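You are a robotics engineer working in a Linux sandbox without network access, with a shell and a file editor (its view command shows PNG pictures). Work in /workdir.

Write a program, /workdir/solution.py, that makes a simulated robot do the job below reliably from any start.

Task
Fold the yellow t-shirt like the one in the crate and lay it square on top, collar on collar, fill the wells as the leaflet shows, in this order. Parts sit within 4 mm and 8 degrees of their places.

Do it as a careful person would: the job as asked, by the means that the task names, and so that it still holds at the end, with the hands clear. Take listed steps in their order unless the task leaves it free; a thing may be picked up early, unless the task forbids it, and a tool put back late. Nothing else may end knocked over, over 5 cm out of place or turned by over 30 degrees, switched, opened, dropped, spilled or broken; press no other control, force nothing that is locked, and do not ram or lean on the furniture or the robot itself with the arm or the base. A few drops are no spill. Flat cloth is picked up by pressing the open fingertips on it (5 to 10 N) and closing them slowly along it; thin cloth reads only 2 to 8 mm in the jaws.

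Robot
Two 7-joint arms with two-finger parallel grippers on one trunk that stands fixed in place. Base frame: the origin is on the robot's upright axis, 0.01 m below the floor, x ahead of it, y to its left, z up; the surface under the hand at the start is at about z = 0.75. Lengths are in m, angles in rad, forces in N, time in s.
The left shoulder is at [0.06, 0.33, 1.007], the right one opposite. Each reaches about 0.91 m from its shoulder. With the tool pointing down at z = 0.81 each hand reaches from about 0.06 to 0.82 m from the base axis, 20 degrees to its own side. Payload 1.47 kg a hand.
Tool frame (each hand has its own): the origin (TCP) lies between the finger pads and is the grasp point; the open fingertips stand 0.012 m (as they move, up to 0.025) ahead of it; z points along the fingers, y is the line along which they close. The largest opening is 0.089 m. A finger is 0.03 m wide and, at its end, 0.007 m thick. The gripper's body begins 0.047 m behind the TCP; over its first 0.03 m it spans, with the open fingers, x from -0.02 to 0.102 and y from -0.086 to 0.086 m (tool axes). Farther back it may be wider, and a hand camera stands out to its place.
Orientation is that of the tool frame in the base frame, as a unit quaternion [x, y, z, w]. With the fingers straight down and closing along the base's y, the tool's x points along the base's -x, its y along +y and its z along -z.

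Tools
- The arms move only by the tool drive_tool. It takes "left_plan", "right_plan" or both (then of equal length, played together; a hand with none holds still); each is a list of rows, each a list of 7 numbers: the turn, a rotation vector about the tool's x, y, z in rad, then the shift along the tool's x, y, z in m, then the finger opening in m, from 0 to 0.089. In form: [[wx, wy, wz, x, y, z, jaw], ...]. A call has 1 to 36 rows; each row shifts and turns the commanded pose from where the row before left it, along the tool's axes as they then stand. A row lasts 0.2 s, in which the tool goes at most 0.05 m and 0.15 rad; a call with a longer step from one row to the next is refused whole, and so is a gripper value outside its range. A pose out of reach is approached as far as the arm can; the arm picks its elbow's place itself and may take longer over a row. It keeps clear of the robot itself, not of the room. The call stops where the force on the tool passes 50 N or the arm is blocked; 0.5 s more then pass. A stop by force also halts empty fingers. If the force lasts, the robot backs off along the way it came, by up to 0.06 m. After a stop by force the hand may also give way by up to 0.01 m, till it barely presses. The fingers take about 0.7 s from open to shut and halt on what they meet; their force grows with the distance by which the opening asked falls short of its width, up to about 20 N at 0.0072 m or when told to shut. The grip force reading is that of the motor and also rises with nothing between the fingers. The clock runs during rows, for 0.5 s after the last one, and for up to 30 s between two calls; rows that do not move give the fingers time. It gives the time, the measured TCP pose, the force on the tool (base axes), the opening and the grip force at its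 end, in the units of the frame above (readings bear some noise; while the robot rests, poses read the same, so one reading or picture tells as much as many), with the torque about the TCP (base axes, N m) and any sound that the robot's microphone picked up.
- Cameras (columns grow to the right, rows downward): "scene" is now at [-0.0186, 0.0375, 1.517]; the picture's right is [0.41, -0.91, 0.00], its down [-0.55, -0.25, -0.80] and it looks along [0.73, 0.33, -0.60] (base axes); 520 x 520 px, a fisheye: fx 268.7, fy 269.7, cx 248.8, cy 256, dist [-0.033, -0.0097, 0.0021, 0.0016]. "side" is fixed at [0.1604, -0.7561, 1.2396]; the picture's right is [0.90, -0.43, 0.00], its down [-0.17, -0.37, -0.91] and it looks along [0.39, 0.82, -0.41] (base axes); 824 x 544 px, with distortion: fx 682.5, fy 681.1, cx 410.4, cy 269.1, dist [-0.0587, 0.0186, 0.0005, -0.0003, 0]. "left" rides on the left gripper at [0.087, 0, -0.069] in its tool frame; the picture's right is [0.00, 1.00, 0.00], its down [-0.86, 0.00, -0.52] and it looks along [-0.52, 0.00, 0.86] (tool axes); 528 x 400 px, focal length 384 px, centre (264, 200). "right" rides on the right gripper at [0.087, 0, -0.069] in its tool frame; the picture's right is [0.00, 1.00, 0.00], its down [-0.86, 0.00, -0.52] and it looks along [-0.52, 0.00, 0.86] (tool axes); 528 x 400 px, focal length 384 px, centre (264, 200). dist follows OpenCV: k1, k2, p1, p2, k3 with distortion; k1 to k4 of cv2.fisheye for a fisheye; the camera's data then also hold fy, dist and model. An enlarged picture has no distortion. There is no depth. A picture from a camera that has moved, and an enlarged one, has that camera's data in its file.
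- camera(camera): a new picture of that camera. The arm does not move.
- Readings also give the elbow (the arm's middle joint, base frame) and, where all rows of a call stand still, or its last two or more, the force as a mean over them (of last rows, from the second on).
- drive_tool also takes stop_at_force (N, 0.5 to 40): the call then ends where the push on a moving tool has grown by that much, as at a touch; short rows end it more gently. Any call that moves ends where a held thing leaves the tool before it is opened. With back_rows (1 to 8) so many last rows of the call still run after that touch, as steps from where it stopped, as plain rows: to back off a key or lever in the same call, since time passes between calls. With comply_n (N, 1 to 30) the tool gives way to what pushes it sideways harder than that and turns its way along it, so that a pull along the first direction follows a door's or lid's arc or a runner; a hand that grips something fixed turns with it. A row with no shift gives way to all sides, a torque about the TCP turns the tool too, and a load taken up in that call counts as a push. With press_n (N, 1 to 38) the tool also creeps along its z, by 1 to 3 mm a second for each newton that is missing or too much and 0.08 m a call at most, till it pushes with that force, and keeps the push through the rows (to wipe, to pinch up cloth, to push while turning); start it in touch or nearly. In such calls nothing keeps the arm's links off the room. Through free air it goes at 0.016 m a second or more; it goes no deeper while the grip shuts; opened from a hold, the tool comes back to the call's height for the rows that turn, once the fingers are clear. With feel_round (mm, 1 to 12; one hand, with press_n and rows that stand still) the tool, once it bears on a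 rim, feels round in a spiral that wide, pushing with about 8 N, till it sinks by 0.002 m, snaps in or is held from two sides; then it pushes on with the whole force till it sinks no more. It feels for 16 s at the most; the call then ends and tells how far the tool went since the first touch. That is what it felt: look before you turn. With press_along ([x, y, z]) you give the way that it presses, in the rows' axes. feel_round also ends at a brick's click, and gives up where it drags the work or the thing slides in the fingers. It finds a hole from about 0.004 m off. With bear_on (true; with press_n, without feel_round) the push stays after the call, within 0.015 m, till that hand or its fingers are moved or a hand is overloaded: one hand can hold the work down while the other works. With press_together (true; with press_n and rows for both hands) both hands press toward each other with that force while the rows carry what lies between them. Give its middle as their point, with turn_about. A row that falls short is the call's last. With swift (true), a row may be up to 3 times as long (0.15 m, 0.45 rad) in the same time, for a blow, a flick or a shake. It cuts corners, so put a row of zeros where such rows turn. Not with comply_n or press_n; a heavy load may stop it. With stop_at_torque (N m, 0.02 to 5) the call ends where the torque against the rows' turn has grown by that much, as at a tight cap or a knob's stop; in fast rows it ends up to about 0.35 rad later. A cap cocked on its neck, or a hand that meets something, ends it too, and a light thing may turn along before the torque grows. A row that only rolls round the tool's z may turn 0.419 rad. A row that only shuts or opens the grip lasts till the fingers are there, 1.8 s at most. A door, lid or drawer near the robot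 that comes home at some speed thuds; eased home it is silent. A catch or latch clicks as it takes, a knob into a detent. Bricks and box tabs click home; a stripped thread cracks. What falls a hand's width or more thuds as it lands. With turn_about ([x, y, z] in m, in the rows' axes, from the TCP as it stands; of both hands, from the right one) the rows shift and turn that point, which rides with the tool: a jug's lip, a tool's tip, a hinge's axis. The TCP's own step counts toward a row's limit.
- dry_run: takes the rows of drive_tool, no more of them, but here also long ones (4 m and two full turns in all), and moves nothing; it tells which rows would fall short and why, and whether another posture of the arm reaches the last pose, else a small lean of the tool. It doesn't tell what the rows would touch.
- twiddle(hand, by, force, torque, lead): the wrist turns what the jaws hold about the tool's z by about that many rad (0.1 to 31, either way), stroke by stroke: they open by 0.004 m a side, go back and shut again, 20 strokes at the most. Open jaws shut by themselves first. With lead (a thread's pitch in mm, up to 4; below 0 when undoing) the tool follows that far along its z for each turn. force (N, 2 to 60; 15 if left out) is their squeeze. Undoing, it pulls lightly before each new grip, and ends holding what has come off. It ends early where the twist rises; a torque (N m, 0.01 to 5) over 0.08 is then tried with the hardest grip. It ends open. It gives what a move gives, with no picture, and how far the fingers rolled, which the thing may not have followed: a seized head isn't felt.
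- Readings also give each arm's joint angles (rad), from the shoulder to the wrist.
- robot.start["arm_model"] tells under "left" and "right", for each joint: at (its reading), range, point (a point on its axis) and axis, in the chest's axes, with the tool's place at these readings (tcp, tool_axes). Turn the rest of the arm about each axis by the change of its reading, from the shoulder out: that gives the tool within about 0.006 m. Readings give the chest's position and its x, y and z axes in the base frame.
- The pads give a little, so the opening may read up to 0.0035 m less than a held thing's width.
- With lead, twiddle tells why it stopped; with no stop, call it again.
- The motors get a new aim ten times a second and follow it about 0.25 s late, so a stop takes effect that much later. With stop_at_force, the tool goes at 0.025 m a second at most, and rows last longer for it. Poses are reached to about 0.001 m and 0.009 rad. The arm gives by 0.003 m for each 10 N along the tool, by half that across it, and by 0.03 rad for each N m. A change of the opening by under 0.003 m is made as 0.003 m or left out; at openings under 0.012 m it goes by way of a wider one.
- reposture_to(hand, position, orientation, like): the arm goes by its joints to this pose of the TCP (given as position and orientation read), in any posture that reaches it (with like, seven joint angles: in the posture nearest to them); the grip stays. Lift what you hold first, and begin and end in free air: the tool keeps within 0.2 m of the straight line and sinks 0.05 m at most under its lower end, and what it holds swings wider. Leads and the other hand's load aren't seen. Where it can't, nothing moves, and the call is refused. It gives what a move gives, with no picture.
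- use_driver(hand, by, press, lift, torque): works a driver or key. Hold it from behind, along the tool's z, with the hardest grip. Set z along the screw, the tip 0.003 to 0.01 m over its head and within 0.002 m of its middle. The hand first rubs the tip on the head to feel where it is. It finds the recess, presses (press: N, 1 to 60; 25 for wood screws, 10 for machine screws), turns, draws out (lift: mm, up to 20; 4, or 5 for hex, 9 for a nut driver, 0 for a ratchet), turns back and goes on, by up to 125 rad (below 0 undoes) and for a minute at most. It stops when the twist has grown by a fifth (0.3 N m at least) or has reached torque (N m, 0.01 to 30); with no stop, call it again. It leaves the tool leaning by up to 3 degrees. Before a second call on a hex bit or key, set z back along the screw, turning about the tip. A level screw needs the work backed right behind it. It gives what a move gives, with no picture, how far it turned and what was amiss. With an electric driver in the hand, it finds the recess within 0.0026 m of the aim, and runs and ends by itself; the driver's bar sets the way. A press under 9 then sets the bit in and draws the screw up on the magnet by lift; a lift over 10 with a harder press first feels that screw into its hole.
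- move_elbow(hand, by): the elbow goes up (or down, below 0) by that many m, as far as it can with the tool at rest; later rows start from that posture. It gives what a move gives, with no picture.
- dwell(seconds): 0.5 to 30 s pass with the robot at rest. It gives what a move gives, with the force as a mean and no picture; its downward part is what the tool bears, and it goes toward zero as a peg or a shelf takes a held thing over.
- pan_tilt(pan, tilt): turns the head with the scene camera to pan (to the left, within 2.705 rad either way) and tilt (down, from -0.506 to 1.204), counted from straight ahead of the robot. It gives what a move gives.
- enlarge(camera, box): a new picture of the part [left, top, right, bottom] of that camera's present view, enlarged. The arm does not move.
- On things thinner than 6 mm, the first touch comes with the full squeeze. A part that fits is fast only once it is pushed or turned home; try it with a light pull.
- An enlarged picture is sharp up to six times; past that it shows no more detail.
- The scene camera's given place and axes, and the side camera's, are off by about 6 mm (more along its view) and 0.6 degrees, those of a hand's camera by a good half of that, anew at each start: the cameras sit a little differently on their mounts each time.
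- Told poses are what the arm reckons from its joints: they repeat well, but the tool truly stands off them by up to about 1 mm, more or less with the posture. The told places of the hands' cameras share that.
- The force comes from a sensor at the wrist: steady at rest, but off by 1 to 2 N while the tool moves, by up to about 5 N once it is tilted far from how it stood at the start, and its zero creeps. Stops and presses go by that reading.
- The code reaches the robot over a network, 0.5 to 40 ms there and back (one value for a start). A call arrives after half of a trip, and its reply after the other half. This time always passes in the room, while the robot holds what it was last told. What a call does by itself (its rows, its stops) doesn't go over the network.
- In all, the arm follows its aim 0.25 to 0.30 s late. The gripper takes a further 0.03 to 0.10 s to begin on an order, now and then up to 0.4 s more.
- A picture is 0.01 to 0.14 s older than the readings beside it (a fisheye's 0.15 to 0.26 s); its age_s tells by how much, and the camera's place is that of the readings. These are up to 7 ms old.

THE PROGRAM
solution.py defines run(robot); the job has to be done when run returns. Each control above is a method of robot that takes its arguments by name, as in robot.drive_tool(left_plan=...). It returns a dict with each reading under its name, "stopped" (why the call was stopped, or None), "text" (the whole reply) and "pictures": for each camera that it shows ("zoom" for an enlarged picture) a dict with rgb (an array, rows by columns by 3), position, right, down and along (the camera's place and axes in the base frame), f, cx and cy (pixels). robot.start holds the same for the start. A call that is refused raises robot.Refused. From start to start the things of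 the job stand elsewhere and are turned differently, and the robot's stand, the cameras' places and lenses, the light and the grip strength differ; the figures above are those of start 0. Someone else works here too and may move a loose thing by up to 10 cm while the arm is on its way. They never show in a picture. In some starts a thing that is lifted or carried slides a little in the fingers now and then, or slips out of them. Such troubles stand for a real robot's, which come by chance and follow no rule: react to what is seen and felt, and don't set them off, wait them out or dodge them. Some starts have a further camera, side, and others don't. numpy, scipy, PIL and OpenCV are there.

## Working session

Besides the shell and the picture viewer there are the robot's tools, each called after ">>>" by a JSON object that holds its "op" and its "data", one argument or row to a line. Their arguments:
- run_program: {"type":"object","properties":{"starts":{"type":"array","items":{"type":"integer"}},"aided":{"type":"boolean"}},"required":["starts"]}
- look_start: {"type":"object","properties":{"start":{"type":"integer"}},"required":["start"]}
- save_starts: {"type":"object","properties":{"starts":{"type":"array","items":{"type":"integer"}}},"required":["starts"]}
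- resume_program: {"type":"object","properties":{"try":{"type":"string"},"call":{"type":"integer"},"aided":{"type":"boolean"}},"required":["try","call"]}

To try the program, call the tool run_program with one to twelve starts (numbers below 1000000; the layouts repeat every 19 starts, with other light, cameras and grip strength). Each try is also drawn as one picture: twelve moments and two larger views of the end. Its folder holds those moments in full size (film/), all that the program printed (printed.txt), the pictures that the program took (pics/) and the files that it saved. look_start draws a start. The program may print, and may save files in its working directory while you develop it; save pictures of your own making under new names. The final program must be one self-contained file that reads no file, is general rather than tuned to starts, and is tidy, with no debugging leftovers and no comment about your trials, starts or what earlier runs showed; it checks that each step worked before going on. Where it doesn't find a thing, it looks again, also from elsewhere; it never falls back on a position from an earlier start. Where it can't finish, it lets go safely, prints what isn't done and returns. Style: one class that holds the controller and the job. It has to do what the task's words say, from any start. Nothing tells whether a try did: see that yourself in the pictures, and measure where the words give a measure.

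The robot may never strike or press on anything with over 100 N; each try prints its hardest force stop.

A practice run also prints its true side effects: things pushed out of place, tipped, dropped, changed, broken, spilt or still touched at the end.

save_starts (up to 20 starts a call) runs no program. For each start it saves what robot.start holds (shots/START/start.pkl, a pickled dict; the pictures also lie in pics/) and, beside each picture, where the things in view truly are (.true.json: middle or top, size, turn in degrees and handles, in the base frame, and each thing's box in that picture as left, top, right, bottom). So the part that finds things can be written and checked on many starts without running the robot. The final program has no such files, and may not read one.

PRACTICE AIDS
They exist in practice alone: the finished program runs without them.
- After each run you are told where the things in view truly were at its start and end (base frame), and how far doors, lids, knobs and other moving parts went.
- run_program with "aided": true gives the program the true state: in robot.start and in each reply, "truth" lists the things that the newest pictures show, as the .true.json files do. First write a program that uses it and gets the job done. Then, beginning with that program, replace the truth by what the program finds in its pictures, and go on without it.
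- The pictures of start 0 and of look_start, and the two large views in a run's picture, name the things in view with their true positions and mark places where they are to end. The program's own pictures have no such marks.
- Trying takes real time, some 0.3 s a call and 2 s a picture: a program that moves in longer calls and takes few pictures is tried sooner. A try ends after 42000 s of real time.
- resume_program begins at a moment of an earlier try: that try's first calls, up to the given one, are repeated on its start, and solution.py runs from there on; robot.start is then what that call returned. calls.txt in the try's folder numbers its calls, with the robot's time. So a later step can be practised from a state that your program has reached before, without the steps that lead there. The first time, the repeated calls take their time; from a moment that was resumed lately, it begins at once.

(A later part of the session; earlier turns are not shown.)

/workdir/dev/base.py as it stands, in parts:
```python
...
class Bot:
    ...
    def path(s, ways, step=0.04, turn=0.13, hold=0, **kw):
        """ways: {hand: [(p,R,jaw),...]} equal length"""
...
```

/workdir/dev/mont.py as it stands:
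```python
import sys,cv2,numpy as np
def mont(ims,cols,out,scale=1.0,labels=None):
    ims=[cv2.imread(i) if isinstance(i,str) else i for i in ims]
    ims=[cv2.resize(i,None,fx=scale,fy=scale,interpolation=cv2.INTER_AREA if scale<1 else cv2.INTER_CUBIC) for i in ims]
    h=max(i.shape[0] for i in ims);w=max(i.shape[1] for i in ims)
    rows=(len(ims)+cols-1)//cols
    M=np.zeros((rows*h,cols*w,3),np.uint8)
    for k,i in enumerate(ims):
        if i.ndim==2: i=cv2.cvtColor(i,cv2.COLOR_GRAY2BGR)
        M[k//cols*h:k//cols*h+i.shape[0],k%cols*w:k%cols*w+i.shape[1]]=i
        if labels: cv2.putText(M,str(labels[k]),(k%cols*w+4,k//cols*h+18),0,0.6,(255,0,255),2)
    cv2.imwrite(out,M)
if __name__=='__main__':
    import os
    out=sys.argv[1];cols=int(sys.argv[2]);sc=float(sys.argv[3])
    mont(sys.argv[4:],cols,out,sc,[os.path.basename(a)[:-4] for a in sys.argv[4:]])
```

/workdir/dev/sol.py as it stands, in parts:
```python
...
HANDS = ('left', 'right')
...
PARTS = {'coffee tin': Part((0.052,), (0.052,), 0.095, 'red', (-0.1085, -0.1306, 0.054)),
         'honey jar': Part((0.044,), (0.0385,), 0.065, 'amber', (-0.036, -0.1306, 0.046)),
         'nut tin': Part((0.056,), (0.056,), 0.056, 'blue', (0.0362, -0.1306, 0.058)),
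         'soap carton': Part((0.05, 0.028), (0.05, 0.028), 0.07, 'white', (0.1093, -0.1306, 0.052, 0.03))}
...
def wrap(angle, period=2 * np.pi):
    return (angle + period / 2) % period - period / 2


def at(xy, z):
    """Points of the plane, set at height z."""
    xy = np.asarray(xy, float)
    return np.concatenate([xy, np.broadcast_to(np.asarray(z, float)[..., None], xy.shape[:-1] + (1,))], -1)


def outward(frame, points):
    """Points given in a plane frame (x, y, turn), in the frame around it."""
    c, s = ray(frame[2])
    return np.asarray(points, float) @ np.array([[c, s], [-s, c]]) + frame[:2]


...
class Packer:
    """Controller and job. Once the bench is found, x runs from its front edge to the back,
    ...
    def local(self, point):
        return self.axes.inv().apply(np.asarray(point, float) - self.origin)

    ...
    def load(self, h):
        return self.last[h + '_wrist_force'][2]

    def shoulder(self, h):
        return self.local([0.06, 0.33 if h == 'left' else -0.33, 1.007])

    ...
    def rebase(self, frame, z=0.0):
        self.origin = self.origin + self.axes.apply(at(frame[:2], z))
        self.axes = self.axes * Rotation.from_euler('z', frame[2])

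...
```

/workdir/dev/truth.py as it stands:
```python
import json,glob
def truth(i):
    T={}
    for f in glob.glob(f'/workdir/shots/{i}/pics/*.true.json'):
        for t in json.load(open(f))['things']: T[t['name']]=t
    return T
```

View /workdir/tmp/a.png

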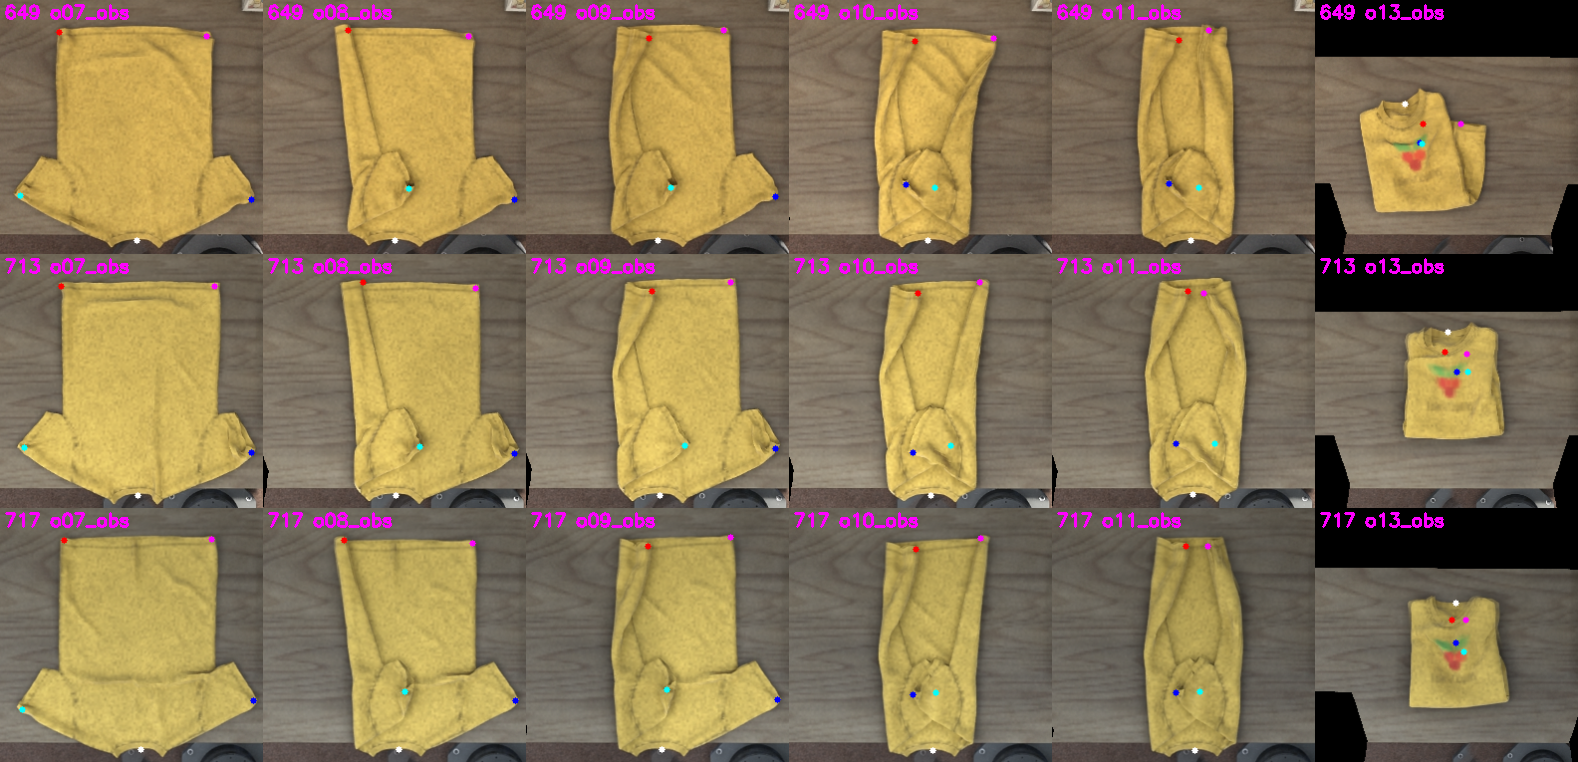

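```bash
cd /workdir && cat dev/off.py; ls shots | tr '\n' ' '; cat shots/4/pics/000_scene.true.json | head -c 2500
```

```text
import sys,json,glob,pickle,os;sys.path.insert(0,'/workdir/dev')
os.system('cd /workdir; cat src/[0-9]*.py > dev/sol.py')
from sol import *
from mont import mont
np.set_printoptions(precision=4,suppress=True,linewidth=170)
class Fake: start={}
def shot(f):
    d=json.load(open(f[:-4]+'.json'))
    return dict(hand=f[:-4].split('_')[-1],rgb=cv2.imread(f)[...,::-1].copy(),f=d['f'],position=np.array(d['position']),centre=np.array([d['cx'],d['cy']])-0.5,axes=np.array([d['right'],d['down'],d['along']]).T,n=int(f.split('/')[-1].split('_')[0]))
def shots(run):
    return sorted([shot(f) for f in glob.glob(f'/workdir/runs/{run}/pics/*t.png') if '/000_' not in f],key=lambda s:s['n'])
def show(ims,cols,sc=1,lab=None):
    mont([np.ascontiguousarray((i if i.ndim==3 else np.dstack([i]*3))[...,::-1]).astype(np.uint8) for i in ims],cols,'/workdir/tmp/a.png',sc,[str(x) for x in lab] if lab else ['']*len(ims))
from truth import truth
def cal17(s):
    D=pickle.load(open(f'/workdir/runs/017_start{s}/d.pkl','rb'));b=Packer(Fake);F=D['F'];T=truth(s);Z=[]
    for h in HANDS:
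        t = outward(F, [-0.15, -0.08] if h == 'right' else [-0.15, 0.25]); sh = b.shoulder(h)[:2]; t = sh + unit(t - sh) * min(norm(t - sh), 0.62)
        Z.append(b.calibrate(h,D[h],t))
    b.origin[2]+=np.mean(Z)
    return b,D,T,Z
def cal20(s):
    D=pickle.load(open(f'/workdir/runs/020_start{s}/d.pkl','rb'));b=Packer(Fake);F=D['F'];T=truth(s if s!=101 else 6)
    b.origin[:2] = outward(F, [-0.28, 0.185]); b.axes = Rotation.from_euler('z', F[2])
    Z=[b.calibrate(h,D[h],D['t'+h]) for h in HANDS]
    b.origin[2]+=np.mean(Z)
    return b,D,T,Z
def old(f):
    d=pickle.load(open(f,'rb'));b=Packer(Fake);b.origin=np.array([*d['o'],d['zt']]);b.axes=Rotation.from_euler('z',d['a']);b.crate=np.array([.29,-.185,0])
    S=[dict(hand='left',rgb=np.ascontiguousarray(p['rgb']),f=p['f'],position=np.array(p['position']),centre=np.array([p['cx'],p['cy']])-0.5,axes=np.array([p['right'],p['down'],p['along']]).T) for p in d['pics']]
    return b,S,b.local(d['truth']['own_corners']+[d['truth']['neck']])[:,:2]
0 1 10 100 101 102 103 104 105 106 107 108 109 11 110 111 112 113 114 115 116 117 118 119 12 120 121 122 123 124 125 126 127 128 129 13 130 131 132 133 134 135 136 137 138 139 14 15 16 17 18 19 2 3 4 5 6 7 8 9 {"time_s": 0.0, "things": [{"name": "yellow t-shirt", "centre": [0.124, 0.891, 0.76], "corners": [[0.209, 0.976, 0.737], [0.041, 1.015, 0.742], [0.03, 0.802, 0.739], [0.194, 0.776, 0.763]], "top_z": 0.814, "own_corners": [[0.086, 0.844, 0.739], [0.087, 0.898, 0.735], [0.148, 0.866, 0.735], [0.053, 1.018, 0.741]], "lies_open": 0.2, "neck": [0.141, 0.943, 0.735]}, {"name": "coffee tin", "centre": [0.687, 0.169, 0.781], "size": [0.052, 0.052, 0.095], "yaw": 116.0, "tilt": 0, "foot_top_z": [0.734, 0.829], "box": [399, 182, 425, 211]}, {"name": "honey jar", "centre": [0.347, 0.557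, 0.766], "size": [0.044, 0.044, 0.065], "yaw": 33.0, "tilt": 0, "foot_top_z": [0.734, 0.799]}, {"name": "nut tin", "centre": [0.485, 0.266, 0.762], "size": [0.056, 0.056, 0.056], "yaw": 122.0, "tilt": 0, "foot_top_z": [0.734, 0.79], "box": [348, 188, 370, 212]}, {"name": "soap carton", "centre": [0.307, 0.471, 0.769], "size": [0.05, 0.028, 0.07], "yaw": 46.0, "tilt": 0, "foot_top_z": [0.734, 0.804]}, {"name": "folded yellow t-shirt", "centre": [0.567, 0.509, 0.752], "size": [0.215, 0.244, 0.021], "yaw": -51.0, "tilt": 0, "foot_top_z": [0.742, 0.762], "box": [307, 124, 361, 175]}, {"name": "gift crate", "centre": [0.601, 0.472, 0.752], "size": [0.37, 0.31, 0.036], "yaw": -50.0, "tilt": 0, "foot_top_z": [0.734, 0.77], "box": [299, 111, 395, 200]}]}
```

```bash
cd /workdir && cat dev/truth.py; cat > dev/geo.py <<'E'
import sys;sys.path.insert(0,'/workdir/dev')
from off import *
def world(s):
    T={}
    for f in glob.glob(f'/workdir/shots/{s}/pics/*.true.json'):
        for t in json.load(open(f))['things']: T[t['name']]=t
    if 'gift crate' not in T: return None
    c=T['gift crate'];a=wrap(np.radians(c['yaw'])+np.pi/2,np.pi)
    b=Packer(type('R',(),dict(start=pickle.load(open(f'/workdir/shots/{s}/start.pkl','rb')))));b.origin[2]=c['foot_top_z'][0]
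    b.rebase(at(outward(at(c['centre'][:2],a),[-0.28,0.1855]),a));b.crate=np.array([0.28,-0.1855,0])
    b.parts={n:at(b.local(T[n]['centre'])[:2],np.radians(T[n]['yaw'])-a) for n in PARTS if n in T}
    b.heap=b.local(T['yellow t-shirt']['centre'])[:2] if 'yellow t-shirt' in T else None
    return b
if __name__=='__main__':
  for s in sorted(map(int,os.listdir('/workdir/shots')),key=lambda s:(s%19,s)):
    if s%19 in (0,1,4,6,9,17):
        b=world(s)
        if b: print(s%19,s,round(b.axes.as_rotvec()[2],2),*[(100*b.shoulder(h)[:2]).astype(int) for h in HANDS],'|',*[(100*p[:2]).astype(int) for p in b.parts.values()],b.heap)
E
python dev/geo.py
```

```text
import json,glob
def truth(i):
    T={}
    for f in glob.glob(f'/workdir/shots/{i}/pics/*.true.json'):
        for t in json.load(open(f))['things']: T[t['name']]=t
    return T
0 19 0.09 [-30  23] [-35 -41] | [  4 -25] [9 6] [  6 -36] [ 16 -49] [0.2367 0.4788]
0 114 0.09 [-30  23] [-35 -41] | [  4 -25] [9 6] [  6 -36] [ 16 -49] [0.2367 0.4788]
0 133 0.09 [-30  23] [-35 -41] | [  4 -25] [9 6] [  6 -36] [ 16 -49] [0.2367 0.4788]
1 1 0.09 [-30   0] [-36 -66] | [  6 -29] [16 11] [  3 -43] [  8 -20] [0.2282 0.3922]
1 115 0.09 [-30   0] [-36 -66] | [  6 -29] [16 11] [  3 -43] [  8 -20] [0.2282 0.3922]
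4 4 0.7 [-22   5] [-64 -45] | [ 15 -47] [14  4] [  5 -26] [5 0] [0.1839 0.4421]
4 118 0.7 [-22  25] [-64 -25] | [ 15 -47] [14  4] [  5 -26] [5 0] [0.184  0.4407]
6 6 -0.03 [-45  56] [-43  -9] | [  5 -23] [16 10] [  7 -43] [  7 -14] [0.1915 0.5138]
6 139 -0.03 [-45  56] [-43  -9] | [  5 -23] [16 10] [  7 -43] [  7 -14] [0.1915 0.5138]
9 104 -0.05 [-35  18] [-32 -47] | [  2 -26] [3 2] [ 14 -48] [ 7 -7] [0.2016 0.5083]
9 123 -0.05 [-35  18] [-32 -47] | [  2 -26] [3 2] [ 14 -48] [ 7 -7] [0.2016 0.5083]
17 112 0.03 [-35  16] [-37 -49] | [  7 -25] [17 10] [ 5 -9] [ 13 -42] [0.2297 0.4657]
17 131 0.03 [-35  16] [-37 -49] | [  7 -25] [17 10] [ 5 -9] [ 13 -42] [0.2307 0.4656]
```

```bash
cd /workdir && python - <<'E'
import sys;sys.path.insert(0,'/workdir/dev')
from geo import *
names=set()
for s in os.listdir('shots'): names|=set(truth(s))
print(names)
seen=set()
for s in sorted(map(int,os.listdir('/workdir/shots')),key=lambda s:(s%19,s)):
    b=world(s)
    if b and s%19 not in seen and len(b.parts)==4:
        seen.add(s%19);T=truth(s);p=T.get('folded yellow t-shirt')
        print(s%19,s,*[(100*b.shoulder(h)[:2]).astype(int) for h in HANDS],'|',*[(100*p[:2]).round().astype(int) for p in b.parts.values()],b.heap, p and (b.local(p['centre'])[:2]-b.crate[:2],p['yaw']-T['gift crate']['yaw'],p['size']))
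E
python dev/cm.py 026 all end:0 4 0.002 0,-0.6,0.7,0.25
```

```text
{'nut tin', 'folded yellow t-shirt', 'yellow t-shirt', 'soap carton', 'gift crate', 'coffee tin', 'honey jar'}
0 19 [-30  23] [-35 -41] | [  5 -25] [9 6] [  6 -36] [ 16 -50] [0.2367 0.4788] (array([-0.0027,  0.0494]), 0.0, [0.215, 0.244, 0.021])
1 1 [-30   0] [-36 -66] | [  7 -30] [16 12] [  3 -43] [  8 -20] [0.2282 0.3922] (array([-0.0026,  0.0504]), 0.0, [0.215, 0.244, 0.021])
2 2 [-40  33] [-41 -32] | [  6 -26] [7 4] [  7 -38] [  6 -11] [0.136  0.4451] (array([-0.0031,  0.0501]), 0.0, [0.215, 0.244, 0.021])
3 3 [-43  36] [-42 -29] | [  6 -25] [6 5] [ 14 -45] [ 7 -9] [0.2508 0.4581] (array([-0.0029,  0.049 ]), 0.0, [0.215, 0.244, 0.021])
4 4 [-22   5] [-64 -45] | [ 15 -47] [14  4] [  6 -27] [5 0] [0.1839 0.4421] (array([-0.0023,  0.0502]), -1.0, [0.215, 0.244, 0.021])
5 5 [-34  45] [-37 -19] | [  7 -22] [ 6 -2] [ 15 -43] [  5 -14] [0.1407 0.4997] (array([-0.0024,  0.0492]), -1.0, [0.215, 0.244, 0.021])
6 6 [-45  56] [-43  -9] | [  6 -23] [17 10] [  7 -44] [  7 -15] [0.1915 0.5138] (array([-0.0037,  0.0499]), 0.0, [0.215, 0.244, 0.021])
7 7 [-35  37] [-38 -28] | [  5 -30] [11  9] [  7 -44] [  7 -22] [0.2548 0.4398] (array([-0.0033,  0.0491]), 0.0, [0.215, 0.244, 0.021])
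8 8 [-37  33] [-36 -32] | [ 8 -2] [  5 -30] [  7 -44] [  8 -10] [0.2399 0.4489] (array([-0.0029,  0.05  ]), -1.0, [0.215, 0.244, 0.021])
9 104 [-35  18] [-32 -47] | [  3 -26] [4 3] [ 15 -49] [ 8 -7] [0.2016 0.5083] (array([-0.0026,  0.0489]), 0.0, [0.215, 0.244, 0.021])
10 10 [-35  40] [-39 -25] | [11  7] [ 2 -4] [  7 -44] [  8 -13] [0.1807 0.3855] (array([-0.0024,  0.0492]), -1.0, [0.215, 0.244, 0.021])
11 11 [-40  33] [-35 -32] | [  2 -26] [7 4] [  4 -35] [ 7 -6] [0.2369 0.4591] (array([-0.0035,  0.0499]), 0.0, [0.215, 0.244, 0.021])
12 12 [-40  30] [-40 -35] | [  7 -26] [  8 -14] [  6 -43] [ 9 -6] [0.15   0.4085] (array([-0.004,  0.049]), 0.0, [0.215, 0.244, 0.021])
13 13 [-37  36] [-31 -28] | [  8 -17] [ 5 -6] [  4 -32] [6 5] [0.2351 0.4078] (array([-0.0034,  0.0499]), -1.0, [0.215, 0.244, 0.021])
14 14 [-38  31] [-36 -34] | [  4 -26] [12 16] [ 14 -44] [  4 -14] [0.174  0.3861] (array([-0.0027,  0.0499]), -1.0, [0.215, 0.244, 0.021])
15 15 [-35  37] [-42 -27] | [  5 -25] [ 7 -6] [  5 -39] [  9 -13] [0.2373 0.4706] (array([-0.0038,  0.0497]), 0.0, [0.215, 0.244, 0.021])
16 16 [-43  33] [-36 -32] | [  4 -20] [ 7 -3] [  8 -37] [  8 -12] [0.2382 0.5089] (array([-0.0021,  0.049 ]), 0.0, [0.215, 0.244, 0.021])
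17 112 [-35  16] [-37 -49] | [  7 -26] [17 10] [ 5 -9] [ 14 -43] [0.2297 0.4657] (array([-0.0033,  0.0501]), 0.0, [0.215, 0.244, 0.021])
18 18 [-45  34] [-40 -30] | [  8 -24] [6 2] [  7 -43] [  5 -12] [0.2392 0.4534] (array([-0.0034,  0.0499]), 0.0, [0.215, 0.244, 0.021])
```

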